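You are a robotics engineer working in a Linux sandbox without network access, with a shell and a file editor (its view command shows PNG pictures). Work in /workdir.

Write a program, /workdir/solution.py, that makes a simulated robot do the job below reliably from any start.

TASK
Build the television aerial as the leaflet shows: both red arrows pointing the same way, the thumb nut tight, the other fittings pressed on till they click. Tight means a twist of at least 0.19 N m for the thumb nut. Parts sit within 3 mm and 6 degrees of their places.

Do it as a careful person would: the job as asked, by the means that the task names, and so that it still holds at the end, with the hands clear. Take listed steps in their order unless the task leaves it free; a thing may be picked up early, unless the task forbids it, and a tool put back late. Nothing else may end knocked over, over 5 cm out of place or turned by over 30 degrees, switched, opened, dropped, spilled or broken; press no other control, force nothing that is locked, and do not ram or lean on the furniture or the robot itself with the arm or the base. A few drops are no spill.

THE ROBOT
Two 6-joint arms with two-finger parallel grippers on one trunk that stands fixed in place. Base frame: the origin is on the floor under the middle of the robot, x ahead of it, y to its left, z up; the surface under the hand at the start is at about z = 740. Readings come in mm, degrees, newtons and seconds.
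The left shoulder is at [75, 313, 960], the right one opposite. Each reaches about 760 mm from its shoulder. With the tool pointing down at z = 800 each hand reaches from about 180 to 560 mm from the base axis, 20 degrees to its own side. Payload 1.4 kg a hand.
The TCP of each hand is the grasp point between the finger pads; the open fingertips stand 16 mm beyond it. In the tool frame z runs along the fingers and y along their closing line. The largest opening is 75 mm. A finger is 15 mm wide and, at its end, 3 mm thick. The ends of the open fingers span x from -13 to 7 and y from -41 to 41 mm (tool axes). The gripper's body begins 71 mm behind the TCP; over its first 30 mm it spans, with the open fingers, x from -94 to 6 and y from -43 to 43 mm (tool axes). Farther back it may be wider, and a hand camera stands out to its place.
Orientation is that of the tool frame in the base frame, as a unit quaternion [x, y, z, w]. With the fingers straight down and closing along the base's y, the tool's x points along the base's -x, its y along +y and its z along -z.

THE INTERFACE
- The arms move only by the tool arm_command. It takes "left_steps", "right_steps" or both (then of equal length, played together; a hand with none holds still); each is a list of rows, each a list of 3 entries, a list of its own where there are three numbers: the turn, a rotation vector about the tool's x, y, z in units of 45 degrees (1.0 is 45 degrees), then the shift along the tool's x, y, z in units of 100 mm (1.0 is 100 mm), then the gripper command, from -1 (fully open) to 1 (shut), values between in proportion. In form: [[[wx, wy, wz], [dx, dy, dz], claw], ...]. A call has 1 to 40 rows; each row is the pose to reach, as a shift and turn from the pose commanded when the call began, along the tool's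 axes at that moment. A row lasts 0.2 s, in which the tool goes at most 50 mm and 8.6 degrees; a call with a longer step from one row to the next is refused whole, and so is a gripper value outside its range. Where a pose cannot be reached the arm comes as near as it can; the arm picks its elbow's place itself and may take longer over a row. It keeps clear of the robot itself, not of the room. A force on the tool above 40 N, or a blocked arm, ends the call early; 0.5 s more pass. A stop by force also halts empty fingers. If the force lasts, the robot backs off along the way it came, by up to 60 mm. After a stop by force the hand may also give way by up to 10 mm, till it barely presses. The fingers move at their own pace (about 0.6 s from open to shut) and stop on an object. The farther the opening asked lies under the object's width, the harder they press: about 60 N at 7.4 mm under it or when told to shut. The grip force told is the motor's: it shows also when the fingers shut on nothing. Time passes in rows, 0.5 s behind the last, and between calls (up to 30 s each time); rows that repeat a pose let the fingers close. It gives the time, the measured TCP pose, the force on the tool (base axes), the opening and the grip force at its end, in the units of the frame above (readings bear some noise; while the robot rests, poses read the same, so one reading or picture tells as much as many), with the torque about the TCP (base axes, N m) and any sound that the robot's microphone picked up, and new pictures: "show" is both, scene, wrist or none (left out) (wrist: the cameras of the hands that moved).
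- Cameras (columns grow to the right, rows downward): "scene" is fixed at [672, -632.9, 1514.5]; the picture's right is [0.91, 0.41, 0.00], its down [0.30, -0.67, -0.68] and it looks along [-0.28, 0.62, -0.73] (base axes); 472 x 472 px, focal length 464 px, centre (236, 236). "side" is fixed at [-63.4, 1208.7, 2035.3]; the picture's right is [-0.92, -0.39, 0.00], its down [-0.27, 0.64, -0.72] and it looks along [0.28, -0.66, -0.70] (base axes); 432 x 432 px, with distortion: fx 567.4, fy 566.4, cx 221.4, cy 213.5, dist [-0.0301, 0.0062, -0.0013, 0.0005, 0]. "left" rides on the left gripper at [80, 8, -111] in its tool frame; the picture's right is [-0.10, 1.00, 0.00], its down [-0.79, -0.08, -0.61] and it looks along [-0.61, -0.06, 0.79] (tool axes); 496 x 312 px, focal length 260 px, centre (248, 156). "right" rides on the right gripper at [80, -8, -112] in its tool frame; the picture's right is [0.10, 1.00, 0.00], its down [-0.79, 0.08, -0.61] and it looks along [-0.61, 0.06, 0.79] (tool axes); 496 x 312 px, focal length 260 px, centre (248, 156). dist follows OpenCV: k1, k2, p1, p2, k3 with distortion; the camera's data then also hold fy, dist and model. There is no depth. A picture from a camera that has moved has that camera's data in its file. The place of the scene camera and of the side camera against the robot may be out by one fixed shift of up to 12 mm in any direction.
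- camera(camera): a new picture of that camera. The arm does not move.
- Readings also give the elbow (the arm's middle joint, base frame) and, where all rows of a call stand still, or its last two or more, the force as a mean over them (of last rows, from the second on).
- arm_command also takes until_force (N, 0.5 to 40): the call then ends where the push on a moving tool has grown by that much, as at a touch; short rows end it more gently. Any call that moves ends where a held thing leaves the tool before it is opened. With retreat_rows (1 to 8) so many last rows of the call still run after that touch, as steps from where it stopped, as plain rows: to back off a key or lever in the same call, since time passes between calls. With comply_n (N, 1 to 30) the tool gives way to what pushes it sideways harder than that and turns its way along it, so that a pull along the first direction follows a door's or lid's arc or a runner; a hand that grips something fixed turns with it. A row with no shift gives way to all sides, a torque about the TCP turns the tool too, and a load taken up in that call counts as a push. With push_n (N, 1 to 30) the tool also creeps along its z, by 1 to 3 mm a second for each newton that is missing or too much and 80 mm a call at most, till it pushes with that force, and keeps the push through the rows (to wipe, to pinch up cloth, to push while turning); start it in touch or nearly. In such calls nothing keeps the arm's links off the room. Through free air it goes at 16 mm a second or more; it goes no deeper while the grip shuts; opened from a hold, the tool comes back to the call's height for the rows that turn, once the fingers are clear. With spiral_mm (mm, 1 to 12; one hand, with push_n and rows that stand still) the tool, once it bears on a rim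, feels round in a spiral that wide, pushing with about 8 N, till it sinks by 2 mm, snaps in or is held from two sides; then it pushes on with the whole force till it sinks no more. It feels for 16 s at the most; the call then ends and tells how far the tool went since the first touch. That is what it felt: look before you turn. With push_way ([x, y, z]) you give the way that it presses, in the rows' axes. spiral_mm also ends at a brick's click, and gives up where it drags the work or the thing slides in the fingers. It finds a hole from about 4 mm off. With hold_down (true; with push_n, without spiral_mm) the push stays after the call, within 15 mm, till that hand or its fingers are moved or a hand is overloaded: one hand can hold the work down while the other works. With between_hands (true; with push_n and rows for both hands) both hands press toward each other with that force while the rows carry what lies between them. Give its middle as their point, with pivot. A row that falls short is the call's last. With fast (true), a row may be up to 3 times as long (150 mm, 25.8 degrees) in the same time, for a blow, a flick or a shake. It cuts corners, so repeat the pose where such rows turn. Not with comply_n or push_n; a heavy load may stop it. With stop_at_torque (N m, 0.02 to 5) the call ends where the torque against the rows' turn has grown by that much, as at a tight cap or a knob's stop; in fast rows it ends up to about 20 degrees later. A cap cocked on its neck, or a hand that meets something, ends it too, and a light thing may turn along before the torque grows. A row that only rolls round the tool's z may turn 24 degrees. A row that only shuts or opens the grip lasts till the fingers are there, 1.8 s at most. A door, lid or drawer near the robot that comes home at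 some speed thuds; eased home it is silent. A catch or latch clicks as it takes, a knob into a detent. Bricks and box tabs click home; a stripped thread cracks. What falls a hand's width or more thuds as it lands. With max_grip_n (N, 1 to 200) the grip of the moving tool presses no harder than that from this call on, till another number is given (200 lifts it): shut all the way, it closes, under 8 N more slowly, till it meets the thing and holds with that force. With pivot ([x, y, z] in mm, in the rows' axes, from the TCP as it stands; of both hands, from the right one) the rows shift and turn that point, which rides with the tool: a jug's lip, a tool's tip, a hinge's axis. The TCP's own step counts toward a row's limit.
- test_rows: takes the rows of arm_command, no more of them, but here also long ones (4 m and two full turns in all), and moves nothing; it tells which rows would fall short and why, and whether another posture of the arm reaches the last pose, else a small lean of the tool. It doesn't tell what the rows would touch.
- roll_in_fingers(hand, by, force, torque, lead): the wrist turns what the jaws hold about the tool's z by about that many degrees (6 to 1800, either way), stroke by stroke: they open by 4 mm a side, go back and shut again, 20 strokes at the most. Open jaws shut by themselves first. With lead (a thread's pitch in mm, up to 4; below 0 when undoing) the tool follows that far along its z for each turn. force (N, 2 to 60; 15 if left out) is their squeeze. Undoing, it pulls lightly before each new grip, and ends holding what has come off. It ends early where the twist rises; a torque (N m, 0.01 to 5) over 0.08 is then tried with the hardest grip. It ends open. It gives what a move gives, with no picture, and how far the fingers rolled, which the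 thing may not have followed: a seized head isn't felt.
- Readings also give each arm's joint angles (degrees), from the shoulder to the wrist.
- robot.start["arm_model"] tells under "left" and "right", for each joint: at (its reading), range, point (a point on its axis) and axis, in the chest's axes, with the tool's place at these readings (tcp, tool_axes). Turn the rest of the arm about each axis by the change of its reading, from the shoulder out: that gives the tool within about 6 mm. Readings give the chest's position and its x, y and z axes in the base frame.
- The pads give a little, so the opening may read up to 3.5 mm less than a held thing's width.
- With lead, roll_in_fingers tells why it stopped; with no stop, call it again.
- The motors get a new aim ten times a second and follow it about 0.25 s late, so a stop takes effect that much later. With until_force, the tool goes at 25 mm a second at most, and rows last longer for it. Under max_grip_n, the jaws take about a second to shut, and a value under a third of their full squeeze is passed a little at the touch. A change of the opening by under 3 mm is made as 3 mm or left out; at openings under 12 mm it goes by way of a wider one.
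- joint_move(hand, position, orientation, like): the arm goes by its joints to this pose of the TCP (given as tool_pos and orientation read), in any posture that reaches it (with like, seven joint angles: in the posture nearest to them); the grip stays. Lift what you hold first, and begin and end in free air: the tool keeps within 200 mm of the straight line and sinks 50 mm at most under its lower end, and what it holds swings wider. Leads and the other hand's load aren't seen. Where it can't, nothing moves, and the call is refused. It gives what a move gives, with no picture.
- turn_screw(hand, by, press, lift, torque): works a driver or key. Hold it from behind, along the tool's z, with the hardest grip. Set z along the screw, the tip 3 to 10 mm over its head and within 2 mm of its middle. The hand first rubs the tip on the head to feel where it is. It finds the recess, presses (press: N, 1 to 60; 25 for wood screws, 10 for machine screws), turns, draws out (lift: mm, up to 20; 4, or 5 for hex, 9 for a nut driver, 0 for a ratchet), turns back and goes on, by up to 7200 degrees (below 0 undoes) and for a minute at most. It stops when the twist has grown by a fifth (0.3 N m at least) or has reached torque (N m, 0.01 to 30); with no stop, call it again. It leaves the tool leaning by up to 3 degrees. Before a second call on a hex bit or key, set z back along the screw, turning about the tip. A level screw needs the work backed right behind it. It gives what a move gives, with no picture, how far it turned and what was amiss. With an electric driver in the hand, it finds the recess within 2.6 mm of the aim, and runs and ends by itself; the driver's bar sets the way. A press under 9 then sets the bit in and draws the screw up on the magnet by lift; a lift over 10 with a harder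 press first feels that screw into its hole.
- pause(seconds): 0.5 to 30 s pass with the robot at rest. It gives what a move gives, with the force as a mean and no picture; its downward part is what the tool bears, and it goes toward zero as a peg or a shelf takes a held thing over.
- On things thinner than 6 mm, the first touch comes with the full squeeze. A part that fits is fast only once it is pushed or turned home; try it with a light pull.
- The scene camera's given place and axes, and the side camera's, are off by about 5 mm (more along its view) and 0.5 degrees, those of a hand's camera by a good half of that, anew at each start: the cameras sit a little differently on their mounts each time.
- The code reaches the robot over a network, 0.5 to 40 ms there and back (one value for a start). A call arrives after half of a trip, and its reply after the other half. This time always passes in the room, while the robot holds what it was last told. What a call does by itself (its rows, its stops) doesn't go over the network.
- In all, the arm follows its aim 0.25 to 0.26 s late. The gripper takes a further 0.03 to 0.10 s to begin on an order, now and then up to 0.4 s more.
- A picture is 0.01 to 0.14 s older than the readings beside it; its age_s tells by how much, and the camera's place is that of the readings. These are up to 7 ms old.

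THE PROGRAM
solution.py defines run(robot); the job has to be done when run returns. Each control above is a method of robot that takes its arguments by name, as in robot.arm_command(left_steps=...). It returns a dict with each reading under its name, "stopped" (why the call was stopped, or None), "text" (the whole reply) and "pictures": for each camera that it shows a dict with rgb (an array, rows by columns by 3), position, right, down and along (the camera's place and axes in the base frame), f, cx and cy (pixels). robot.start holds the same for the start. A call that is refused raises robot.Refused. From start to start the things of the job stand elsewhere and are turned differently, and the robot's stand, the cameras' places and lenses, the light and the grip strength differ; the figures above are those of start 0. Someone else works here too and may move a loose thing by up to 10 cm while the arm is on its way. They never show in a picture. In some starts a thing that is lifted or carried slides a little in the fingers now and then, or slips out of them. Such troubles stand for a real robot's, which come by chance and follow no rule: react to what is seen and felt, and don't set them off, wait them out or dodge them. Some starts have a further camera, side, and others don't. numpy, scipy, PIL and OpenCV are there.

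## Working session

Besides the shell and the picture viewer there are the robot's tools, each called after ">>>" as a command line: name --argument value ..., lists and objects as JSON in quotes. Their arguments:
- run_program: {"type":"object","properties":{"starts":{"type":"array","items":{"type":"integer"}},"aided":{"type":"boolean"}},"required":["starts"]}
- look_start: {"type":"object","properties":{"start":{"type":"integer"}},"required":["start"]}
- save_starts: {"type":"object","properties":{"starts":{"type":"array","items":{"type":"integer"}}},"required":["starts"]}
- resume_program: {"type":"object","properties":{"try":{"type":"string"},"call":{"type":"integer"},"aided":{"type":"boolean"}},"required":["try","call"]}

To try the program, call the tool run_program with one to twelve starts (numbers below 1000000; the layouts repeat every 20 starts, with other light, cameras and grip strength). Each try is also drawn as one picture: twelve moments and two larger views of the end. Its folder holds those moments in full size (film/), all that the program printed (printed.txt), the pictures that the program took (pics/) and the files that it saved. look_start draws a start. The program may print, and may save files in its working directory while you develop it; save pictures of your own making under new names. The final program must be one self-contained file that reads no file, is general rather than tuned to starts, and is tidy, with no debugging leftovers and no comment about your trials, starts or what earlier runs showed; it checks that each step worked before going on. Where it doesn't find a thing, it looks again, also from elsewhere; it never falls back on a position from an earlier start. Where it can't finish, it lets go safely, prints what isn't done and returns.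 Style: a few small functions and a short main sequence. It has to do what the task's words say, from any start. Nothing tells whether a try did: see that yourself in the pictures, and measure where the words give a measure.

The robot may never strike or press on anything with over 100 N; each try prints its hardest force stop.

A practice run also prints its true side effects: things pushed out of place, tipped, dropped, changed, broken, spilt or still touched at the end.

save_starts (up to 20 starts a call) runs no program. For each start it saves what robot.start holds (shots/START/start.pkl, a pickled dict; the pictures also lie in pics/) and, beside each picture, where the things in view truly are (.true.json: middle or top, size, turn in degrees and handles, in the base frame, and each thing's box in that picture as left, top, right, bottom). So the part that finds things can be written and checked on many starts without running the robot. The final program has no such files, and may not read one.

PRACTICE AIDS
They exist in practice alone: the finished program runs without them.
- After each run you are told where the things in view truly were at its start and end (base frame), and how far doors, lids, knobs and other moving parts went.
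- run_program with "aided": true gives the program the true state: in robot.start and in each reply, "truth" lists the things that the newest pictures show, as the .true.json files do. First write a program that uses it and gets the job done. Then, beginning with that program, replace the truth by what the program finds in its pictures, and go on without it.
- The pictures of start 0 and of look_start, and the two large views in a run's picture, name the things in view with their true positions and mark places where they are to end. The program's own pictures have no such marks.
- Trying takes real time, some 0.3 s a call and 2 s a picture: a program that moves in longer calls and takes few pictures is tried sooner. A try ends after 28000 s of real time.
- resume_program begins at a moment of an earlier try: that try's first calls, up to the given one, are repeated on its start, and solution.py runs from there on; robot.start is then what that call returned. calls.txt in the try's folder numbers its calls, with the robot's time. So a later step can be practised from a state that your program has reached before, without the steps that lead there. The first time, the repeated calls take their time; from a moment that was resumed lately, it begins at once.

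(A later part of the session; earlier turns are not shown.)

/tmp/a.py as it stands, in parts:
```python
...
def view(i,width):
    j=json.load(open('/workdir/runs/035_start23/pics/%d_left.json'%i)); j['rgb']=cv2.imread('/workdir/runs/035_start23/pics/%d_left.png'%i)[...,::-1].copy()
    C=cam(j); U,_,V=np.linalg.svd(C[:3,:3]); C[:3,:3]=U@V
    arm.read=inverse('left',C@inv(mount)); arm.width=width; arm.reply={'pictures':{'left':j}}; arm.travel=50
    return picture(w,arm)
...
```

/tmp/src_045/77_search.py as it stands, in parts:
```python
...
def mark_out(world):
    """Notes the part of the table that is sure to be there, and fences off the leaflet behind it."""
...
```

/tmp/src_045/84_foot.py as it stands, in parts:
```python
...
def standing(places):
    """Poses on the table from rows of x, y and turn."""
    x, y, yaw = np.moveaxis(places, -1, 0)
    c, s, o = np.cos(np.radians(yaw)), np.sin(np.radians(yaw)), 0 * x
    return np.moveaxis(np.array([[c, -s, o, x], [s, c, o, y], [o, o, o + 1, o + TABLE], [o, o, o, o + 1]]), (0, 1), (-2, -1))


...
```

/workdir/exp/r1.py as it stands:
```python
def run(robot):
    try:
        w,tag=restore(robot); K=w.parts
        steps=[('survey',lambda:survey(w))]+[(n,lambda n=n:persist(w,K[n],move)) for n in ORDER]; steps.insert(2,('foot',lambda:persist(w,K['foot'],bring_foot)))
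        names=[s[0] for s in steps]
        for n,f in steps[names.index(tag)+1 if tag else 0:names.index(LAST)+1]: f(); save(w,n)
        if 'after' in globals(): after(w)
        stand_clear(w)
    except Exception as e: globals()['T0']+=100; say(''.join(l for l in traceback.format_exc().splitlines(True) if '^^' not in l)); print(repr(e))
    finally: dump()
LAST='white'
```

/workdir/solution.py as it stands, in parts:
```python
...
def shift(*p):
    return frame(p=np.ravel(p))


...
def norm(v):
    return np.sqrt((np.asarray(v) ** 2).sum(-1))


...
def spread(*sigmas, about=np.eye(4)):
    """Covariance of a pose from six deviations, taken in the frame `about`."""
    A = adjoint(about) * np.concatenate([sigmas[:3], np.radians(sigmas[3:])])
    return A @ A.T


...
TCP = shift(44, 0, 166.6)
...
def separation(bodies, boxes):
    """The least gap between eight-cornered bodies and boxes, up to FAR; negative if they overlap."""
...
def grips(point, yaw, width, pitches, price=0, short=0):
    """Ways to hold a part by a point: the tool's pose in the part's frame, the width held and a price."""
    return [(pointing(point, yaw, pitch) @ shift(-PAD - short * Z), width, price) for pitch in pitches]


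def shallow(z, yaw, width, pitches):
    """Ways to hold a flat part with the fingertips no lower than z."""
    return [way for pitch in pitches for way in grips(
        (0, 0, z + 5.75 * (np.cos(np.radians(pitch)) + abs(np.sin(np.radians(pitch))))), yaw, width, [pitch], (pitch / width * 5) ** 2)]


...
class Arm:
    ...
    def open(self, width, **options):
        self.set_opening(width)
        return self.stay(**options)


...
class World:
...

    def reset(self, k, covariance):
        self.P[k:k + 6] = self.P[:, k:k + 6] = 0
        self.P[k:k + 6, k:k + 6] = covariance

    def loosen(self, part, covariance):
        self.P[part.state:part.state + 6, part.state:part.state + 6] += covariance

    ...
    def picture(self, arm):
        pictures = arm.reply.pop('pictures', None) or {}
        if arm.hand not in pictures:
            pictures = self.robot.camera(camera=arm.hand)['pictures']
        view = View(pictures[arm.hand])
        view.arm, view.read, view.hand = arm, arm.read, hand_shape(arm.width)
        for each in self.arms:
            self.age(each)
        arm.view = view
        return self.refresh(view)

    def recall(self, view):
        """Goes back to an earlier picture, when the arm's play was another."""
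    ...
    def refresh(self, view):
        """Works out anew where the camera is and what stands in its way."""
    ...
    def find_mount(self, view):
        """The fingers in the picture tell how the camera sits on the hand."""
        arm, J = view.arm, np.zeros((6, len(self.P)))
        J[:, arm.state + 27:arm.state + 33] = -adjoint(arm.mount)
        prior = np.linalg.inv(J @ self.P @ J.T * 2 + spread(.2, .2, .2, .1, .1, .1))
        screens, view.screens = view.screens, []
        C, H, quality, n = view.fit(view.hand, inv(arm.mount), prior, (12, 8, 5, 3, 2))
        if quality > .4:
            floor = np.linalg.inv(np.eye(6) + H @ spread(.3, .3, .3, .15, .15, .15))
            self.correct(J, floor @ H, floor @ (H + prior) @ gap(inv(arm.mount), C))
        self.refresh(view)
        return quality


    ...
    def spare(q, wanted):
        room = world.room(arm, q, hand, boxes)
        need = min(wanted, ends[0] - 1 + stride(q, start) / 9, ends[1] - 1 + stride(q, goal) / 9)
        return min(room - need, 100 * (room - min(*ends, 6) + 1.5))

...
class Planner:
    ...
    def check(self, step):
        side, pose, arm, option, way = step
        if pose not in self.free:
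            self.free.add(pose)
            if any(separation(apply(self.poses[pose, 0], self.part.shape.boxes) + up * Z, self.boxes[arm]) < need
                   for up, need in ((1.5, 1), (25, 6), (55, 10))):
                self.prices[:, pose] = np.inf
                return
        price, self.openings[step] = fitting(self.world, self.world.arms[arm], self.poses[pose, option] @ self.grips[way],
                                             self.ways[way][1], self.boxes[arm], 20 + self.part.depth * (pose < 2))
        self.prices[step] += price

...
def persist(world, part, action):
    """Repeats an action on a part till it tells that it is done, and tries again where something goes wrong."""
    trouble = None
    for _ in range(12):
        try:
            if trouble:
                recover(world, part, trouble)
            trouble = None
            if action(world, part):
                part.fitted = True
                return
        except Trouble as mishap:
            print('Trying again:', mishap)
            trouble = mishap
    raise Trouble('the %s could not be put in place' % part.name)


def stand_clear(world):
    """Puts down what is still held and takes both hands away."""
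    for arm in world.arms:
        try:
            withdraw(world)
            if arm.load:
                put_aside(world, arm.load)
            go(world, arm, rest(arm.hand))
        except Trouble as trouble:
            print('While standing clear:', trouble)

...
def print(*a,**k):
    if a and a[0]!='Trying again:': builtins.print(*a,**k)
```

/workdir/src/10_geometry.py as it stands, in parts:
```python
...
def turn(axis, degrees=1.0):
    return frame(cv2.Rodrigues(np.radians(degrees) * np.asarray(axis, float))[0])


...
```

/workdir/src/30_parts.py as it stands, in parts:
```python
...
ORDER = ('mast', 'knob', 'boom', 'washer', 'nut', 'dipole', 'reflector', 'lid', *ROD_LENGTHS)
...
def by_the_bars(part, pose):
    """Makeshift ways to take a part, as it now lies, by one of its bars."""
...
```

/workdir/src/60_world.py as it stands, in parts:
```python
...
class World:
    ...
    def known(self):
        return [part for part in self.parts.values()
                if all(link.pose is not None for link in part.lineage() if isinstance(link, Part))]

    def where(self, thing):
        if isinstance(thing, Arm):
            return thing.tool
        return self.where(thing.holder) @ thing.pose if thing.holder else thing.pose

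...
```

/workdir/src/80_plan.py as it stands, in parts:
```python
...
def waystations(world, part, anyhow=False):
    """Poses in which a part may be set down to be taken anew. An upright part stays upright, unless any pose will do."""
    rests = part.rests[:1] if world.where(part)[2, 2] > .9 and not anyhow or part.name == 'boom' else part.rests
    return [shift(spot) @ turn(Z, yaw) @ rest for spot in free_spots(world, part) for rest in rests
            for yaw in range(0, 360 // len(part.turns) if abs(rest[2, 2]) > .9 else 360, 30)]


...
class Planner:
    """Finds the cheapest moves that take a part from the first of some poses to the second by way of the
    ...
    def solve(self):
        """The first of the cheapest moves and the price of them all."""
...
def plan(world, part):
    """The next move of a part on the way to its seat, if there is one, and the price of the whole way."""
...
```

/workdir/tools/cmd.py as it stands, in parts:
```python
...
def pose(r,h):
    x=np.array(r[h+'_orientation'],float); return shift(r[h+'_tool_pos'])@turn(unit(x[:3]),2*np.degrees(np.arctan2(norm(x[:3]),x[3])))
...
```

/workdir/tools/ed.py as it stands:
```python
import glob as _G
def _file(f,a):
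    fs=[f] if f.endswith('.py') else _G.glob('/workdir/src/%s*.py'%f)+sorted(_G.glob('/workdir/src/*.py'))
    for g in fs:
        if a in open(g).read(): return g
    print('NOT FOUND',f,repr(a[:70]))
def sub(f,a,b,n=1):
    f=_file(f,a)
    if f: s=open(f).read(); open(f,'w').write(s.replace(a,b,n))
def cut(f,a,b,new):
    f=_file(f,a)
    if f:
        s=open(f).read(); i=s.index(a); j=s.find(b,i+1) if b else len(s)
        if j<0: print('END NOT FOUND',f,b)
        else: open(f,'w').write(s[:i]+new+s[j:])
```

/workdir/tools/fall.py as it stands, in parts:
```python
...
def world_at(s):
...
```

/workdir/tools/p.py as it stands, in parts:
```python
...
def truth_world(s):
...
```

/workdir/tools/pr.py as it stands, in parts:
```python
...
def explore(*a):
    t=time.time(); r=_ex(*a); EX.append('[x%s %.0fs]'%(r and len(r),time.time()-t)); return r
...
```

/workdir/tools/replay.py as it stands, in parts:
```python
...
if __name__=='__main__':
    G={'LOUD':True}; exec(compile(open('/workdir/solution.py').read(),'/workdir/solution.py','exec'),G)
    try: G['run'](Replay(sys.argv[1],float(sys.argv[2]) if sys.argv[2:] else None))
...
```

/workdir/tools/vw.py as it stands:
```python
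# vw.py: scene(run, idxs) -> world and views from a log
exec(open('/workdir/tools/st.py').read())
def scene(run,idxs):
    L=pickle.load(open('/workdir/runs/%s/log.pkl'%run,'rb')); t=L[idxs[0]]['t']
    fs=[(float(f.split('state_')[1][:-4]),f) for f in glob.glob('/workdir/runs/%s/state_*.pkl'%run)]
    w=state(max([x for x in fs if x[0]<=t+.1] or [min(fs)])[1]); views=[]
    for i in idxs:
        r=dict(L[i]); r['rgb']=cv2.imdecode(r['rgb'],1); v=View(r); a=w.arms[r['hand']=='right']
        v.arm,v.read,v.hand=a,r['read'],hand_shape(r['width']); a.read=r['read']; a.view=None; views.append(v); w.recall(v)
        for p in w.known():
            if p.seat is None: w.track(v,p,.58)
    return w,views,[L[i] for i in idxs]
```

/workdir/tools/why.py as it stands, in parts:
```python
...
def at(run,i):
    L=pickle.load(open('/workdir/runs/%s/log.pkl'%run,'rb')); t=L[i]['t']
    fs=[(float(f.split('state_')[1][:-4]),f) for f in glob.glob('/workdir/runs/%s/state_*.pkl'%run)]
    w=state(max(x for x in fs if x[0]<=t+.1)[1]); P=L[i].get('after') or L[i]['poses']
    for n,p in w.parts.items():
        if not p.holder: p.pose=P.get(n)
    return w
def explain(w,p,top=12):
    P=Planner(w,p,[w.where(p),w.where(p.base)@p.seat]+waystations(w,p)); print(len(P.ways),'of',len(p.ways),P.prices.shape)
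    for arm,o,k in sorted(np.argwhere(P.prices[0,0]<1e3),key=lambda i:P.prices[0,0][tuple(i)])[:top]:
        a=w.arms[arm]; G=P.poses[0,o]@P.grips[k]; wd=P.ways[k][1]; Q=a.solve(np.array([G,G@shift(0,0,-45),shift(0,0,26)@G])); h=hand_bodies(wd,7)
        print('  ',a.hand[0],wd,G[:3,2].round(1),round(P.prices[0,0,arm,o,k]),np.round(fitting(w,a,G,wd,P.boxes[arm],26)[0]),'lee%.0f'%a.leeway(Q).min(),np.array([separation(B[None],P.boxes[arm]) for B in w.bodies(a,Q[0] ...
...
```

```bash
cd /workdir && cat src/10_geometry.py | sed -n 1,40p; cat src/50_arm.py; cat src/84_foot.py
```

```text
"""Builds the set-top aerial with two arms, guided by the cameras on the hands.

Lengths are in mm, angles in degrees, poses are 4 x 4 matrices in the base frame.
"""
import itertools
import re

import cv2
import numpy as np

TABLE = 740.0
BOARD = 748.0
X, Y, Z = np.eye(3)


class Trouble(Exception):
    """Something didn't go as it should."""


class Astray(Trouble):
    """A part is no longer where it was thought to be."""

    def __init__(self, part, how="isn't where it was"):
        super().__init__('the %s %s' % (part.name, how))
        self.part = part


# ---------------------------------------------------------------- poses

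def frame(R=np.eye(3), p=(0, 0, 0)):
    M = np.eye(4)
    M[:3, :3], M[:3, 3] = R, p
    return M


def shift(*p):
    return frame(p=np.ravel(p))


def turn(axis, degrees=1.0):


# ---------------------------------------------------------------- arms

FRICTION = np.array([.1, .15, .15, .12, .12, .15])
STIFFNESS = np.radians([80, 80, 80, 10, 10, 10])
SAG = np.array([0, .23, .1, .75, 1., 0])
EMPTY = 1.5
BEND = np.array([0, -.49, 1, -.51, 0, 0])


def nominal_mount(hand):
    s = SIDE[hand]
    along = unit(np.array([-.6084, -.0599 * s, .7914]))
    right = unit(np.cross([-.7875, -.0775 * s, -.6113], along))
    return frame(np.c_[right, np.cross(along, right), along], (80.2, 7.9 * s, -111.5))


class Arm:
    """One arm. Each true joint angle is the read one plus four errors: play, a fixed offset, a sag
    under the hand's weight and a drift over its range. The arm's base may be shifted too."""

    def __init__(self, robot, hand, state):
        self.robot, self.hand, self.state = robot, hand, state
        self.errors = np.array([0 * SAG, 0 * SAG, SAG, 0 * SAG])
        self.origin, self.mount = np.zeros(3), nominal_mount(hand)
        self.lag, self.way, self.travel = np.zeros(6), np.zeros(6), 0.0
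        self.read, self.load, self.claw, self.clicked = None, None, -1.0, False
        self.view = self.white = self.held = None
        self.unsure = False
        self.take(robot.start)
        self.command, self.target = forward(hand, self.read), self.q

    def take(self, reply):
        x = np.array(reply[self.hand + '_orientation'], float)
        pose = shift(reply[self.hand + '_tool_pos']) @ turn(unit(x[:3]), 2 * np.degrees(np.arctan2(norm(x[:3]), x[3])))
        q = inverse(self.hand, pose)
        if self.read is not None:
            self.travel += np.abs(q - self.read).max()
        self.read, self.reply, self.width = q, reply, reply[self.hand + '_width']
        self.force, self.torque = np.array(reply[self.hand + '_ft_force']), np.array(reply[self.hand + '_torque'])
        for sound in re.findall('snap|click|pop', ''.join(re.findall('^heard.*', reply['text'], re.M))):
            self.clicked = sound != 'pop'
        return reply

    def give(self, q, force, point=(0, 0, 0), torque=(0, 0, 0)):
        """How far the joints' aims must lead for the tool to press with a force at a point of its frame."""
        F = self.frames(q)
        moments = np.cross(apply(F[6], point) - F[:6, :3, 3], force) / 1000 + torque
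        return (F[range(6), :3, JOINT_AXES] * moments).sum(1) / STIFFNESS

    def rebase(self):
        """Works out the commanded pose from the motors' load, after a call that chose its own end."""
        self.stay(4)
        lead = self.give(self.q, -self.force, torque=-self.torque)
        self.anchor(lead)
        self.unsure = True

    def anchor(self, lead):
        self.command, self.target, self.lag = forward(self.hand, self.read + lead), self.q, np.zeros(6)

    def causes(self, q):
        """What each of the four errors is multiplied by in a posture."""
        F = np.array(chain(self.hand, q))
        arms, axes = apply(F[5], 90 * Z) - F[:6, :3, 3], F[range(6), :3, JOINT_AXES]
        levers = (axes[:, 1] * arms[:, 0] - axes[:, 0] * arms[:, 1] - [0, 350, 300, 0, 0, 0]) / 100
        return np.array([np.ones(6), np.ones(6), levers, (q - [0, 15, 100, 50, 0, 0]) / 60])

    def error(self, q):
        return (self.errors * self.causes(q)).sum(0)

    def frames(self, q):
        return shift(self.origin) @ np.array(chain(self.hand, q))

    def solve(self, G):
        return inverse(self.hand, shift(-self.origin) @ G)

    def leeway(self, q):
        """Degrees left before a joint's limit."""
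        read = q - self.errors[1]
        return np.minimum(read - LOW, HIGH - read).min(-1)

    def tool_at(self, read):
        return self.frames(read + self.error(read))[6]

    @property
    def q(self):
        return self.read + self.error(self.read)

    @property
    def tool(self):
        return self.tool_at(self.read)

    def call(self, rows, show=None, **options):
        if show:
            options['show'] = 'wrist'
        reply = self.take(self.robot.arm_command(**{self.hand + '_steps': rows}, **options))
        if self.load and self.width < max(self.held - 4, EMPTY):
            part, self.load = self.load, None
            self.rebase()
            if self.width > EMPTY:
                self.load, self.held = part, self.width
            raise Astray(part, 'has slipped')
        return reply

    def stay(self, rows=1, **options):
        return self.call([[[0, 0, 0], [0, 0, 0], self.claw]] * rows, **options)

    def send(self, aims, **options):
        """Commands tool poses, one a row, or more where a step is too long. False if the arm fell short."""
        poses = [self.command]
        for aim in aims:
            last = poses[-1]
            n = int(max(np.divide(apart(last, aim), (48, 8.3)))) + 1
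            poses += [between(last, aim, (k + 1) / n) for k in range(n)]
        for k in range(1, len(poses), 40):
            steps = [gap(self.command, pose) for pose in poses[k:k + 40]]
            self.command = poses[k:k + 40][-1]
            reply = self.call([[(np.degrees(g[3:]) / 45).tolist(), (g[:3] / 100).tolist(), self.claw] for g in steps],
                              **(options if k + 40 >= len(poses) else {}))
            if reply['stopped'] or 'out of reach' in reply['text']:
                self.rebase()
                return False
        return True

    def follow(self, targets, free=True, push=(0, 0, 0), point=(0, 0, 0), **options):
        """Runs through true joint angles, allowing for friction. What is out of reach is given up in reach,
        not in height. In free air the arm's lag is measured anew."""
        aims, last, error = [], self.target, self.error(self.read)
        for q in targets:
            self.way, last = np.where(np.abs(q - last) > .04, np.sign(q - last), self.way), q
            error = self.error(q - error)
            aim = q - error + self.lag + FRICTION * self.way + self.give(q, push, point)
            aim += max(0, LOW[2] - aim[2]) * BEND
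            aims.append(forward(self.hand, np.clip(aim, LOW, HIGH)))
        self.target = last
        if not self.send(aims, **options):
            return False
        if free:
            miss = np.abs(last - self.q).max()
            self.lag = self.lag + .6 * (last - self.q) / max(1, miss)
            self.lag /= max(1, np.abs(self.lag).max() / 1.8)
            return miss < 2.5
        return True

    def glide(self, *legs, **options):
        """Moves the tool through straight legs, each a number of rows and the pose that it ends in."""
        poses = [self.frames(self.target)[6]]
        for rows, goal in legs:
            poses += [between(poses[-1], goal, (k + 1) / rows) for k in range(rows)]
        return self.follow(self.solve(np.array(poses[1:])), **options)

    def line(self, goal, pace=12.0, **options):
        """Moves the tool straight to a pose, by at most `pace` mm a row."""
        distance, angle = apart(self.frames(self.target)[6], goal)
        if not (distance < 80 and angle < 45):
            raise Trouble('the %s hand is far from where it should be' % self.hand)
        return self.glide((int(max(distance / pace, angle / min(6, pace / 2))) + 1, goal), (1, goal), **options)

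    def bear(self, force, point=(0, 0, 0), torque=(0, 0, 0), rows=3, **options):
        """Stays where it is and presses with a force at a point; with no force it comes to rest."""
        self.target = self.q
        aim = forward(self.hand, self.read + self.lag + self.give(self.q, force, point, torque))
        return self.send([between(self.command, aim, min(1, (k + 1) / rows)) for k in range(rows + 1)], **options)

    def relax(self, **options):
        return self.bear((0, 0, 0), **options)

    def sweep(self, path, **options):
        """Moves through postures by the joints, easing into each. A doubtful record of the command drifts on the way."""
        targets = []
        for a, b in zip(path, path[1:]):
            stations = [forward(self.hand, q) for q in np.linspace(a, b, 7)]
            distance, angle = np.max([apart(A, B) for A, B in zip(stations, stations[1:])], 0) * 6
            n = int(max(distance / 36, angle / 7)) + 1
            targets += [a + (b - a) * t for t in np.r_[np.arange(1, n) / n, 1 - .35 / n, 1]]
        arrived = self.follow(targets + targets[-1:], **options)
        if arrived and self.unsure and np.abs(inverse(self.hand, self.command) - self.read).max() > 1:
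            self.anchor(FRICTION * self.way)
        return arrived

    def set_opening(self, width):
        self.claw = float(np.clip(1 - width / 37.5, -1, 1))

    def open(self, width, **options):
        self.set_opening(width)
        return self.stay(**options)


# ---------------------------------------------------------------- bringing the foot within reach

LIFT = 10.0
TRAIL = (9, 9, 2.5)
HOPELESS = 1e4
FOOT_OUTLINE = np.array([between(shift(a), shift(b), t)[:3, 3] * size for size in (1, .7, .35)
                         for a, b in zip(rect(204, 124, 0, r=32), np.roll(rect(204, 124, 0, r=32), -1, 0))
                         for t in np.arange(0, 1, 9 / max(norm(b - a), 9))])


def standing(places):
    """Poses on the table from rows of x, y and turn."""
    x, y, yaw = np.moveaxis(places, -1, 0)
    c, s, o = np.cos(np.radians(yaw)), np.sin(np.radians(yaw)), 0 * x
    return np.moveaxis(np.array([[c, -s, o, x], [s, c, o, y], [o, o, o + 1, o + TABLE], [o, o, o, o + 1]]), (0, 1), (-2, -1))


def foot_room(floor, places):
    poses = standing(places)
    return floor.room(FOOT_OUTLINE @ np.swapaxes(poses[..., :3, :3], -1, -2) + poses[..., None, :3, 3]).min(-1)


def foot_price(world, places):
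    """How ill some places of the foot suit the arms in the steps that are to come."""
    total = 0
    for part in world.parts.values():
        if part.seat is None or part.fitted:
            continue
        ways = [way for way in part.ways if way[0][2, 2] < -.7 and way[1] == part.ways[0][1]]
        holds = part.turns[:, None] @ np.array([way[0] for way in ways])
        seats = (standing(places) @ part.place())[:, None, None] @ holds
        options = []
        for arm in world.arms:
            leave, take = strain(arm, seats, part.catch), LEG + 20
            if part.pose is not None and part.pose[2, 2] > .7:
                take = np.minimum(strain(arm, part.pose @ holds).min(0), take)
            elif (part.name in ROD_LENGTHS) == (arm.hand == 'left'):
                take = 0
            if part.name == 'nut':
                take = take + 250 / ((leave < np.inf).sum(1) + 1e-3)
            options.append((leave.min(1) + take + [way[2] for way in ways]).min(1))
        total += np.minimum(np.min(options, 0), 400)
    return total


def foot_path(floor, start, goal):
    """Places along which the foot can be slid: straight to a spot with room, round, and straight on."""
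    paths = []
    for x, y, turns in itertools.product(np.arange(-20, 201, 20), np.arange(-120, 121, 20), (0, -1)):
        swing = (goal[2] - start[2]) % 360 + 360 * turns
        via, end = goal[:2] + (x, y), start[2] + swing
        corners = np.array([start, [*via, start[2]], [*via, end], [*goal[:2], end]])
        paths.append(np.concatenate([np.linspace(a, b, 16) for a, b in zip(corners, corners[1:])]))
        if not x and not y:
            paths.append(np.linspace(start, corners[-1], 48))
    paths = np.array(paths)
    room = np.array([foot_room(floor, path) for path in paths])
    need = np.minimum(22, np.minimum(room[:, :1] + np.arange(48), room[:, -1:] + np.arange(48)[::-1]) - 3)
    steps = np.diff(paths, axis=1)
    price = (norm(steps).sum(1) + (np.abs(steps[..., 2]) * paths[:, 1:, 0]).sum(1) / 150
             + 40 * np.maximum(0, need - room).max(1))
    path = paths[price.argmin()]
    along = np.r_[0, np.cumsum(norm(np.diff(path, axis=0) * (1, 1, 2)))]
    return np.transpose([np.interp(np.linspace(0, along[-1], int(along[-1] / 8) + 2), along, column) for column in path.T])


def plan_slide(world, path):
    """The arm and the grip on the mast that take the foot farthest along a path, and how far that is."""
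    foot, mast = world.parts['foot'], world.parts['mast']
    ways = [(M @ grip, width, price) for grip, width, price in mast.ways for M in mast.turns if grip[2, 2] < -.4]
    G = (standing(path) @ mast.pose)[:, None] @ np.array([way[0] for way in ways])
    options = []
    for arm in world.arms:
        prices, jumps = strain(arm, G), np.abs(np.diff(arm.solve(G), axis=0)).max(-1) > 30
        prices[1:][jumps] = np.inf
        prices = np.maximum.accumulate(prices) + [way[2] for way in ways] - 5 * np.arange(len(path))[:, None]
        prices[-1] -= 40
        options += [(prices[:, k].min(), arm, k, prices[:, k].argmin()) for k in range(len(ways))]
    best = (np.inf, None)
    for price, arm, k, end in sorted(options, key=lambda option: option[0]):
        if price >= best[0] or not end:
            continue
        if separation(apply(ways[k][0], hand_bodies(ways[k][1], 7)[REST_OF_HAND]), as_boxes(mast.shape.boxes)) < 1:
            continue
        boxes = world.obstacles(arm, world.group(foot))
        extra, opening = fitting(world, arm, G[0, k], ways[k][1], world.obstacles(arm, [mast]), 0)
        if opening:
            for n in [*range(3, end, 3), end]:
                if fitting(world, arm, G[n, k], ways[k][1], boxes, 0)[0] > 20:
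                    price, end = price + 5 * (end - n + 3) + 40, n - 3
                    break
        if opening and end > 0 and price + extra < best[0]:
            best = (price + extra, (arm, *ways[k][:2], opening, end))
    return best[1]


def slide_foot(world, path, arm, grip, width, opening):
    """Slides the foot along a path by the mast, with most of its weight on the hand."""
    foot, mast = world.parts['foot'], world.parts['mast']
    grasp(world, arm, mast, grip, width, opening)
    hold, centre = inv(foot.pose) @ arm.tool, apply(inv(arm.tool), world.middle(mast))
    arm.bear(LIFT * Z, centre, rows=5)
    ahead = path + unit(np.gradient(path, axis=0)) * TRAIL
    poses = standing(np.r_[ahead, ahead[-1:], ahead[-1:]]) @ inv(standing(path[0])) @ foot.pose
    arm.follow(arm.solve(poses @ hold), free=False, push=LIFT * Z, point=centre)
    arm.bear(-2 * Z, centre, rows=5)
    arm.relax()
    pose = arm.tool @ inv(hold)
    pose = shift(*pose[:2, 3], foot.pose[2, 3]) @ turn(Z, yaw_of(pose) - yaw_of(foot.pose)) @ frame(foot.pose[:3, :3])
    world.put(foot, pose, spread(5, 5, .7, .3, .3, 3))
    foot.last = world.middle(foot)
    arm.open(opening)
    arm.line(arm.tool @ shift(0, 0, -BACK_OFF), 8, free=False, show=True)
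    see(world, arm, foot, mast)


def rehearse(world, place, enough):
    """The price of all the moves that are to come, with the foot at a place."""
    before, total = world.snapshot(), 0
    world.parts['foot'].pose = standing(place)
    for part in map(world.parts.get, ORDER):
        if not part.fitted and part.pose is not None and total < enough:
            total += min(plan(world, part)[1], HOPELESS)
        part.pose, part.holder = part.seat, part.base
    world.go_back(before)
    return total


def choose_place(world, floor, here):
    """The place for the foot from which the rest of the job is easiest; it may be the present one."""
    places = np.array(list(itertools.product(np.arange(290, 540, 10), np.arange(-80, 170, 15), np.arange(42, 139, 12))), float)
    places = np.r_[[here], places[foot_room(floor, places) > 14]]
    extras = np.r_[-40, 4 * np.maximum(0, 24 - foot_room(floor, places[1:]))]
    prices, best, chosen = foot_price(world, places) + extras, np.inf, here
    for count in range(16):
        k = prices.argmin()
        if prices[k] == np.inf or count >= 4 and best < HOPELESS:
            break
        total = rehearse(world, places[k], best - extras[k]) + extras[k] + foot_price(world, places[k:k + 1])[0] / 2
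        if total < best:
            best, chosen = total, places[k]
        prices[1:][norm((places[1:] - places[k]) * (1, 1, 2)) < 45] = prices[k] = np.inf
    return chosen


def bring_foot(world, foot):
    """Moves the foot near, and turns it so that each end of the boom comes to the arm that has its parts."""
    boom = world.parts['boom']
    boxes = world.boxes([part for part in world.known() if foot not in part.lineage()])
    floor = Floor(world, np.r_[boxes, apply(boom.pose, [cuboid((-40, -24, 0), (40, 24, 9))])], (45, 0))
    goal = None
    for _ in range(4):
        here = np.array([*foot.pose[:2, 3], yaw_of(foot.pose)])
        goal = choose_place(world, floor, here) if goal is None else goal
        path = foot_path(floor, here, goal)
        way = None if np.less(apart(standing(here), standing(goal)), (18, 7)).all() else plan_slide(world, path)
        if way is None:
            break
        slide_foot(world, path[:way[-1] + 1], *way[:-1])
    return True
```

```bash
cd /workdir && python - <<'E'
exec(open('/workdir/tools/ed.py').read())
sub('89','''    trouble = None
    for _ in range(12):
        try:
''','''    trouble, deadline = None, world.time() + 1500
    for _ in range(20):
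        if world.time() > deadline:
            break
        try:
''')
sub('60','''    def reset(self, k, covariance):
''','''    def time(self):
        return max(arm.reply['t'] for arm in self.arms)

    def reset(self, k, covariance):
''')
E
./mk && python - <<'E'
import ast,re,collections
s=open('/workdir/solution.py').read(); t=ast.parse(s)
names=collections.Counter(re.findall(r'[A-Za-z_]\w*',re.sub(r'"""[\s\S]*?"""','',s)))
for n in ast.walk(t):
    if isinstance(n,(ast.FunctionDef,ast.ClassDef)):
        if names[n.name]<2: print('unused',n.name)
        if isinstance(n,ast.FunctionDef):
            loads={m.id for m in ast.walk(n) if isinstance(m,ast.Name) and isinstance(m.ctx,ast.Load)}
            for a in n.args.args:
                if a.arg not in loads and a.arg!='self': print('arg',n.name,a.arg)
            for m in ast.walk(n):
                if isinstance(m,ast.Name) and isinstance(m.ctx,ast.Store) and m.id not in loads and m.id!='_': print('var',n.name,m.id)
for n in t.body:
    if isinstance(n,ast.Assign):
        for m in ast.walk(n.targets[0]):
            if isinstance(m,ast.Name) and names[m.id]<2: print('const',m.id)
st={n.attr for n in ast.walk(t) if isinstance(n,ast.Attribute) and isinstance(n.ctx,ast.Store)}; ld={n.attr for n in ast.walk(t) if isinstance(n,ast.Attribute) and isinstance(n.ctx,ast.Load)}
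print('attrs',st-ld)
print(max(map(len,s.split('\n'))),sum(len(l)>130 for l in s.split('\n')),[l for l in s.split('\n') if '#' in l and '-----' not in l])
E
sed -n 40,160p src/10_geometry.py; grep -n "open(\|pickle\|truth\|import " solution.py | grep -v "arm.open\|def open"
```

```text
var find_mount screens
var find_mount n
var check side
attrs set()
139 8 ["# Colours as shares of the table's, each with the range of brightness that it is seen in."]
def turn(axis, degrees=1.0):
    return frame(cv2.Rodrigues(np.radians(degrees) * np.asarray(axis, float))[0])


def inv(M):
    return frame(M[:3, :3].T, -M[:3, :3].T @ M[:3, 3])


def apply(M, points):
    return np.asarray(points, float) @ M[:3, :3].T + M[:3, 3]


def norm(v):
    return np.sqrt((np.asarray(v) ** 2).sum(-1))


def unit(v):
    return v / (norm(v)[..., None] + 1e-12)


def step(v):
    """The pose made of a shift and a rotation vector in radians."""
    return frame(cv2.Rodrigues(v[3:])[0], v[:3])


def gap(A, B):
    """The step that leads from pose A to pose B, in the axes of A."""
    D = inv(A) @ B
    return np.concatenate([D[:3, 3], cv2.Rodrigues(D[:3, :3])[0][:, 0]])


def apart(A, B):
    """Distance and angle between two poses."""
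    g = gap(A, B)
    return norm(g[:3]), np.degrees(norm(g[3:]))


def between(A, B, t):
    return A @ step(gap(A, B) * t)


def adjoint(M):
    """Carries a small step from the frame M into the frame that M is given in."""
    A = np.zeros((6, 6))
    A[:3, :3] = A[3:, 3:] = M[:3, :3]
    A[:3, 3:] = np.cross(M[:3, 3], M[:3, :3].T).T
    return A


def spread(*sigmas, about=np.eye(4)):
    """Covariance of a pose from six deviations, taken in the frame `about`."""
    A = adjoint(about) * np.concatenate([sigmas[:3], np.radians(sigmas[3:])])
    return A @ A.T


def yaw_of(M):
    return np.degrees(np.arctan2(M[1, 0], M[0, 0]))


def aligning(a, b):
    """The least turn that takes direction a to direction b."""
    axis = np.cross(a, b)
    return turn(unit(axis), np.degrees(np.arctan2(norm(axis), np.dot(a, b))))


def pointing(p, yaw=0, pitch=0, lean=0):
    """A tool at p with its fingers down, then pitched forward and leant sideways."""
    return shift(p) @ turn(Z, yaw) @ turn(Y, 180 - pitch) @ turn(X, lean)


# ---------------------------------------------------------------- arm model

SIDE = {'left': 1, 'right': -1}
LOW = np.array([-148, -88, 33, -88, -88, -118.])
HIGH = np.array([148, 118, 175, 88, 88, 118.])
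JOINT_AXES = (2, 1, 1, 1, 0, 2)
LINKS = ((20, 0, 0), (0, 0, 264), (-60, 0, 245), (0, 0, 74), (0, 0, 0))
TCP = shift(44, 0, 166.6)


def shoulder(hand):
    return np.array([60, 300 * SIDE[hand], 960.])


def chain(hand, q):
    """The frames of the six joints, and the tool's."""
    M, frames = np.eye(4), []
    for link, axis, angle in zip((shoulder(hand),) + LINKS, JOINT_AXES, np.radians(q)):
        A, i, j = shift(link), (axis + 1) % 3, (axis + 2) % 3
        A[i, i] = A[j, j] = np.cos(angle)
        A[j, i], A[i, j] = np.sin(angle), -np.sin(angle)
        M = M @ A
        frames.append(M)
    return frames + [M @ TCP]


def forward(hand, q):
    return chain(hand, q)[-1]


def inverse(hand, G):
    """Joint angles for one tool pose or a stack of them; out of reach the elbow is straight."""
    R = G[..., :3, :3]
    W = G[..., :3, 3] - R @ TCP[:3, 3] - shoulder(hand)
    azimuth = np.arctan2(W[..., 1], W[..., 0])
    c, s = np.cos(azimuth)[..., None], np.sin(azimuth)[..., None]
    out, side = c * R[..., 0, :] + s * R[..., 1, :], c * R[..., 1, :] - s * R[..., 0, :]
    pitch = np.arctan2(out[..., 2], R[..., 2, 2]) % (2 * np.pi)
    a = norm(W[..., :2]) - 20 - 74 * np.sin(pitch)
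    b = W[..., 2] - 74 * np.cos(pitch)
    fore = np.hypot(60, 245)
    bend = np.arccos(np.clip((a * a + b * b - 264 ** 2 - fore ** 2) / (2 * 264 * fore), -1, 1))
    upper = np.arctan2(a, b) - np.arctan2(fore * np.sin(bend), 264 + fore * np.cos(bend))
    elbow = bend + np.arctan2(60, 245)
    return np.degrees(np.stack([azimuth, upper, elbow, pitch - upper - elbow,
                                -np.arcsin(np.clip(side[..., 2], -1, 1)),
                                np.arctan2(side[..., 0], side[..., 1])], -1))
5:import itertools
6:import re
8:import cv2
9:import numpy as np
```

```bash
cd /workdir && sed -n '1965,2010p' runs/047_start53/log.txt | cut -c1-160 | tail -12; grep -l Traceback runs/04[5-9]*/log.txt runs/05*/log.txt; python - <<'E'
exec(open('/workdir/tools/ed.py').read())
sub('60',"""        screens, view.screens = view.screens, []
        C, H, quality, n = view.fit""","""        view.screens = []
        C, H, quality, _ = view.fit""")
sub('60',"""        self.refresh(view)
        return quality
""","""        self.refresh(view)
""")
sub('80',"        side, pose, arm, option, way = step\n","        _, pose, arm, option, way = step\n")
sub('89',"""        except Trouble as trouble:
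            print('While standing clear:', trouble)""","""        except (Trouble, world.robot.Refused) as trouble:
            print('While standing clear:', trouble)""")
E
grep -n "find_mount" src/*.py exp/dbg.py exp/r1.py | cut -c1-150; ./mk; awk 'length>130' solution.py
```

```text
    _, arm, q, way = min((viewpoint(world, arm, point, distance, unlike, facing, room) for arm in arms or world.arms),
  File "solution.py", line 1240, in viewpoint
    if arm.leeway(Q[k]) > 7 and world.room(arm, Q[k], hand, boxes) > room and not any(
  File "solution.py", line 1014, in room
    return min(separation(self.bodies(arm, q, hand), boxes), 2 * separation(apply(F[6], hand[:10]), own) + 3)
  File "solution.py", line 264, in separation
    def separation(bodies, boxes):
    
  File "solution.py", line 2495, in _alarm
    def _alarm(*a): raise TimeoutError('wall clock')
TimeoutError: wall clock

runs/047_start53/log.txt
src/60_world.py:231:    def find_mount(self, view):
src/77_search.py:18:        world.find_mount(world.picture(arm))
src/77_search.py:23:            world.find_mount(views[-1])
        (0, 0, z + 5.75 * (np.cos(np.radians(pitch)) + abs(np.sin(np.radians(pitch))))), yaw, width, [pitch], (pitch / width * 5) ** 2)]
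        a, b, c = (np.median(self.colours(self.pixels(apply(C, points + slack))), 1) for points in (inner, outer[::2], outer[1::2]))
        blur = spread(.15, .15, .2 + .3 * norm(sight) / width, .15, .15, .15, about=shift(points.mean(0)) @ aligning(Z, unit(sight)))
        chosen = explore(arm, start, goal, lambda q: spare(q, 16) > -2) or chosen or explore(arm, start, goal, lambda q: spare(q, 8) > -2)
        lever = norm(G[..., :2, :3] @ TCP[:3, 3] + 74 * np.stack([np.cos(azimuth), np.sin(azimuth)], -1) * np.sin(pitch)[..., None])
        self.ways += [way for way in [*part.ways, *makeshifts] if separation(apply(way[0], hand_bodies(way[1], 7)[REST_OF_HAND]), own) > 1]
        self.options = np.array([M @ shift(part.middle) @ turn(axis, tip) @ shift(-part.middle) for tip in tips for M in part.turns])
            world.loosen(part, spread(1, 0, 5 if swung else 3, 1, 10 if swung or part.body[:, 0].max() > 50 else 3, 1, about=down))
```

```bash
cd /workdir && python - <<'E'
exec(open('/workdir/tools/ed.py').read())
sub('30','''    return [way for pitch in pitches for way in grips(
        (0, 0, z + 5.75 * (np.cos(np.radians(pitch)) + abs(np.sin(np.radians(pitch))))), yaw, width, [pitch], (pitch / width * 5) ** 2)]
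''','''    levels = z + 5.75 * (np.cos(np.radians(pitches)) + np.abs(np.sin(np.radians(pitches))))
    return [way for pitch, level in zip(pitches, levels)
            for way in grips((0, 0, level), yaw, width, [pitch], (pitch / width * 5) ** 2)]
''')
sub('40',"points + slack))), 1) for points in (inner","points + slack))), 1)\n                   for points in (inner")
sub('60',".15, .15, .15, about=shift(points.mean(0))",".15, .15, .15,\n                      about=shift(points.mean(0))")
sub('70',"chosen = explore(arm, start, goal, lambda q: spare(q, 16) > -2) or chosen or explore(arm, start, goal, lambda q: spare(q, 8) > -2)",
"chosen = (explore(arm, start, goal, lambda q: spare(q, 16) > -2) or chosen\n                  or explore(arm, start, goal, lambda q: spare(q, 8) > -2))")
sub('80',"        lever = norm(G[..., :2, :3] @ TCP[:3, 3] + 74 * np.stack([np.cos(azimuth), np.sin(azimuth)], -1) * np.sin(pitch)[..., None])",
"        outward = np.stack([np.cos(azimuth), np.sin(azimuth)], -1)\n        lever = norm(G[..., :2, :3] @ TCP[:3, 3] + 74 * outward * np.sin(pitch)[..., None])")
sub('80',"*makeshifts] if separation(","*makeshifts]\n                      if separation(")
sub('80',"@ shift(-part.middle) for tip in tips","@ shift(-part.middle)\n                                 for tip in tips")
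sub('82',"            world.loosen(part, spread(1, 0, 5 if swung else 3, 1, 10 if swung or part.body[:, 0].max() > 50 else 3, 1, about=down))",
"            swing = 10 if swung or part.body[:, 0].max() > 50 else 3\n            world.loosen(part, spread(1, 0, 5 if swung else 3, 1, swing, 1, about=down))")
E
./mk; awk 'length>130' solution.py; mkdir -p exp/bak/src_054 && cp src/*.py exp/bak/src_054/; timeout 500 ./par tools/pr.py 21 24 | tail -8 | cut -c1-200
```

```text
21 84s L20(480,70,78) 69s red:L42>33y(415,258)L20>20 whi:FAIL
24 60s L0(370,130,-294) 32s red:L24>50y(313,479)L0>0 yel:L33>42y(441,375)L10>10 gre:L24>50y(417,443)L0>0 whi:L24>24y(289,435)L42>48y
```

```bash
cd /workdir && cat tools/lib.py | head; cat tools/pr.py | cut -c1-220; grep "plan white\|examine.* white" runs/046_start41/log.txt runs/045_start21/log.txt 2>/dev/null| cut -c1-200
```

```text
import glob as _g
exec(''.join(open(f).read() for f in sorted(_g.glob('/workdir/src/[1-8]*.py')))+open('/workdir/exp/common.py').read())
def load(run):
    out=[]
    for r in pickle.load(open(f'/workdir/runs/{run}/log.pkl','rb')):
        v=View(r); v.r=r; v.camera=r['camera']; v.hand=hand_shape(r['width']); v.screens=[(v.hand,r['mount'],1.2),(BEAM,v.camera,4)]; out.append(v)
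    return out
def draw(v,items,scale=3,g=1.6,box=None):
    im=cv2.resize(np.ascontiguousarray(v.rgb[:,:,::-1]),None,fx=scale,fy=scale,interpolation=cv2.INTER_CUBIC); im=(255*(im/255.)**(1/g)).astype(np.uint8)
    for shape,C,*col in items:
# pr.py starts...: dry run with routes and noise in the places
exec(open('/workdir/tools/p.py').read().split("if __name__")[0])
import os
_ex=explore; EX=[]
def explore(*a):
    t=time.time(); r=_ex(*a); EX.append('[x%s %.0fs]'%(r and len(r),time.time()-t)); return r
def dry(w,p,rng=None):
    txt=''
    for k in range(5):
        leg=plan(w,p)[0]
        if not leg: return txt+'FAIL'
        a=leg.arm; sl=lambda M:np.degrees(np.arccos(-(M@leg.grip)[2,2]))
        for b in w.arms:
            if b is not a: b.read=rest(b.hand)
        txt+='%s%d>%d%s'%(a.hand[0].upper(),sl(p.pose),sl(leg.target),'y' if leg.width==20 else '')
        try:
            a.width=leg.openings[0]; route(w,a,a.solve(p.pose@leg.grip@shift(0,0,-BACK_OFF)))
            a.read=a.solve(p.pose@leg.grip); a.width=leg.width; take_hold(w,a,p,leg.grip); a.read=a.solve(shift(0,0,22+p.depth)@a.tool); p.leg=leg
            if apart(inv(p.pose),leg.grip)[1]>6: l2=plan(w,p)[0]; txt+='~' if l2 else '~NONE'; leg=l2 or leg
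            G=leg.target@inv(p.pose); route(w,a,a.solve(shift(0,0,25 if leg.settled is not None else p.depth+22)@G))
            a.read=a.solve(G@shift(0,0,-BACK_OFF)); a.width=leg.openings[1]
        except Trouble as e: txt+='NOWAY'
        txt+=''.join(EX); EX.clear(); a.load=p.holder=None
        if leg.settled is None: return txt
        p.pose=leg.settled; txt+='(%d,%d)'%tuple(p.pose[:2,3])
    return txt+'LOOP'
if __name__=='__main__':
  for s in map(int,sys.argv[1:]):
    w,th=truth_world(20+s%20); K=w.parts; out=[]; t0=time.time(); rng=np.random.default_rng(s); common=rng.normal(0,3.5,3)*[1,1,0]
    for p in w.known(): p.pose=shift(common+rng.normal(0,1,3)*[1,1,0])@p.pose@turn(Z,rng.normal(0,.7))
    mark_out(w)
    for n in ['mast','foot','knob','boom','washer','nut','dipole','reflector','lid',*ROD_LENGTHS]:
        p=K[n]; t1=time.time()
        if n=='foot': bring_foot(w,p); p.pose=shift(rng.normal(0,4,3)*[1,1,0])@p.pose@turn(Z,rng.normal(0,1.5)); out.append('%ds'%(time.time()-t1)); continue
        if p.pose is None: continue
        txt=dry(w,p); p.pose,p.holder,p.fitted=p.seat,p.base,True
        if '(' in txt or '[' in txt or 'FAIL' in txt or 'NO' in txt or '~' in txt: out.append(n[:3]+':'+txt)
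    print(s,'%ds'%(time.time()-t0),*out,flush=True)
runs/046_start41/log.txt:1093.8 examine True white(652 455 749 y117 t91) T(653 455 748 y-50 t90 z736) #154 q0.57 lead2.33 odds2.0 n3
runs/046_start41/log.txt:1093.8 plan white left ('stage', array([416., 293., 742.]), np.float64(1.0)) 20 [36, 36] [  9.  66.  60.  16. -23. -21.] [ 19.  49.  99.  43.  31. -67.] cpu0.7
runs/046_start41/log.txt:1135.8 examine True white(416 294 752 y89 t0) T(417 293 752 y90 t0 z740) #161 q0.56 lead8.59 odds5.0 n3
runs/046_start41/log.txt:1135.8 plan white left final 14 [30, 30] [ -1.  30. 122.   8.   0.   0.] [-11.  39.  72.  49.  -0.  -1.] cpu0.1
```

```bash
cd /workdir && cat > /tmp/f2.py <<'E'
__name__='x'
exec(open('/workdir/tools/fall.py').read())
exec(open('/workdir/tools/why.py').read().split("def explain")[1].split("if __name__")[0].join(['def explain','']))
for w,p in world_at(21):
    if p.name=='white':
        P=p.pose; print(P.round(2)); rng=np.random.default_rng(0)
        for dx in (-8,-4,0,4,8,12):
            res=[]
            for dy in (-5,0,5):
                p.pose=shift(dx,dy,0)@P; leg,price=plan(w,p); res.append((round(min(price,9999)),leg and leg.width))
            print(dx,res)
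        p.pose=shift(4,0,0)@P; explain(w,p,10)
E
python /tmp/f2.py; python tools/why.py 046_start41:154:white
```

```text
[[  0.     0.77   0.64 645.29]
 [ -0.     0.64  -0.77 464.19]
 [ -1.     0.     0.   748.  ]
 [  0.     0.     0.     1.  ]]
-8 [(383, np.float64(4.499999999999988)), (385, np.float64(4.499999999999988)), (388, np.float64(4.499999999999988))]
-4 [(389, np.float64(4.499999999999988)), (392, np.float64(4.499999999999988)), (395, np.float64(4.499999999999988))]
0 [(320, 24), (321, 24), (318, 24)]
4 [(300, 24), (300, 24), (298, 24)]
8 [(289, 24), (289, 24), (290, 24)]
12 [(300, 24), (296, 24), (295, 24)]
53 of 53 (2, 386, 2, 6, 53)
   l 24 [ 0.5  0.4 -0.8] 13 15.0 lee22 [ 2 14 35  2 21 23 24 40 40 19 40 40] 103
   l 24 [ 0.4  0.4 -0.8] 41 9.0 lee5 [ 3 16 39  3 22 23 24 40 40 35 35 40] 102
046_start41:154:white 199 ('left', 20, array([  9.,  66.,  60.,  16., -23., -21.]), array([416., 293., 742.]), np.float64(0.97)) 1s
```

```bash
cd /workdir && cat > /tmp/f3.py <<'E'
__name__='x'
exec(open('/workdir/tools/pr.py').read())
exec(open('/workdir/tools/why.py').read().split("def explain")[1].split("if __name__")[0].join(['def explain','']))
s=21
w,th=truth_world(20+s%20); K=w.parts; out=[]; rng=np.random.default_rng(s); common=rng.normal(0,3.5,3)*[1,1,0]
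for p in w.known(): p.pose=shift(common+rng.normal(0,1,3)*[1,1,0])@p.pose@turn(Z,rng.normal(0,.7))
mark_out(w); print(common)
K['mast'].pose,K['mast'].holder=K['mast'].seat,K['foot']; K['foot'].pose=standing(np.array([480,70,78.]))
for n in ORDER[:-1]: p=K[n]; p.pose,p.holder,p.fitted=p.seat,p.base,True
p=K['white']; print(p.pose.round(2)); print(plan(w,p)); explain(w,p,10)
poses=[w.where(p),w.where(p.base)@p.seat]+waystations(w,p); P=Planner(w,p,poses,makeshifts=by_the_bars(p,poses[0])); print(P.solve(), len(P.openings), (P.prices[0,0]<1e4).sum(), (P.prices[1,1]<1e4).sum())
print(w.area, w.fence[:,0].round())
E
python /tmp/f3.py
```

```text
[ 1.26  5.29 -0.  ]
[[ -0.     0.77   0.64 645.5 ]
 [ -0.     0.64  -0.77 470.13]
 [ -1.    -0.     0.   748.  ]
 [  0.     0.     0.     1.  ]]
(None, inf)
53 of 53 (2, 386, 2, 6, 53)
   l 24 [ 0.5  0.4 -0.8] 12 inf lee24 [-1 10 35  2 16 30 31 40 40 19 40 40] 96
   l 24 [ 0.4  0.4 -0.8] 37 inf lee7 [ 0 12 39  3 17 30 31 40 40 35 37 40] 96
(None, inf) 6 0 30
[[ 343.91 -329.27]
 [ 639.95  551.58]] [[1100.  396.  740.]
 [1100.  396.  740.]
 [1100.  396.  740.]
 [1100.  396.  740.]
 [1100.  900.  740.]]
```

```bash
cd /workdir && cat > /tmp/f4.py <<'E'
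__name__='x'
exec(open('/workdir/tools/why.py').read())
w=at('046_start41',154); p=w.parts['white']; P=p.pose; print(P.round(2))
for dx in (-6,-3,0,3,6,10):
    res=[]
    for dy in (-5,0,5):
        p.pose=shift(dx,dy,0)@P; leg,price=plan(w,p); res.append((round(min(price,9999)),leg and round(leg.width)))
    print(dx,res)
E
python /tmp/f4.py
```

```text
[[ -0.04   0.63  -0.77 661.54]
 [  0.07  -0.77  -0.63 462.18]
 [ -1.    -0.08  -0.02 749.32]
 [  0.     0.     0.     1.  ]]
-6 [(199, 20), (199, 20), (199, 20)]
-3 [(199, 20), (199, 20), (199, 20)]
0 [(199, 20), (199, 20), (199, 20)]
3 [(203, 20), (200, 20), (200, 20)]
6 [(207, 20), (200, 20), (201, 20)]
10 [(214, 20), (207, 20), (203, 20)]
```

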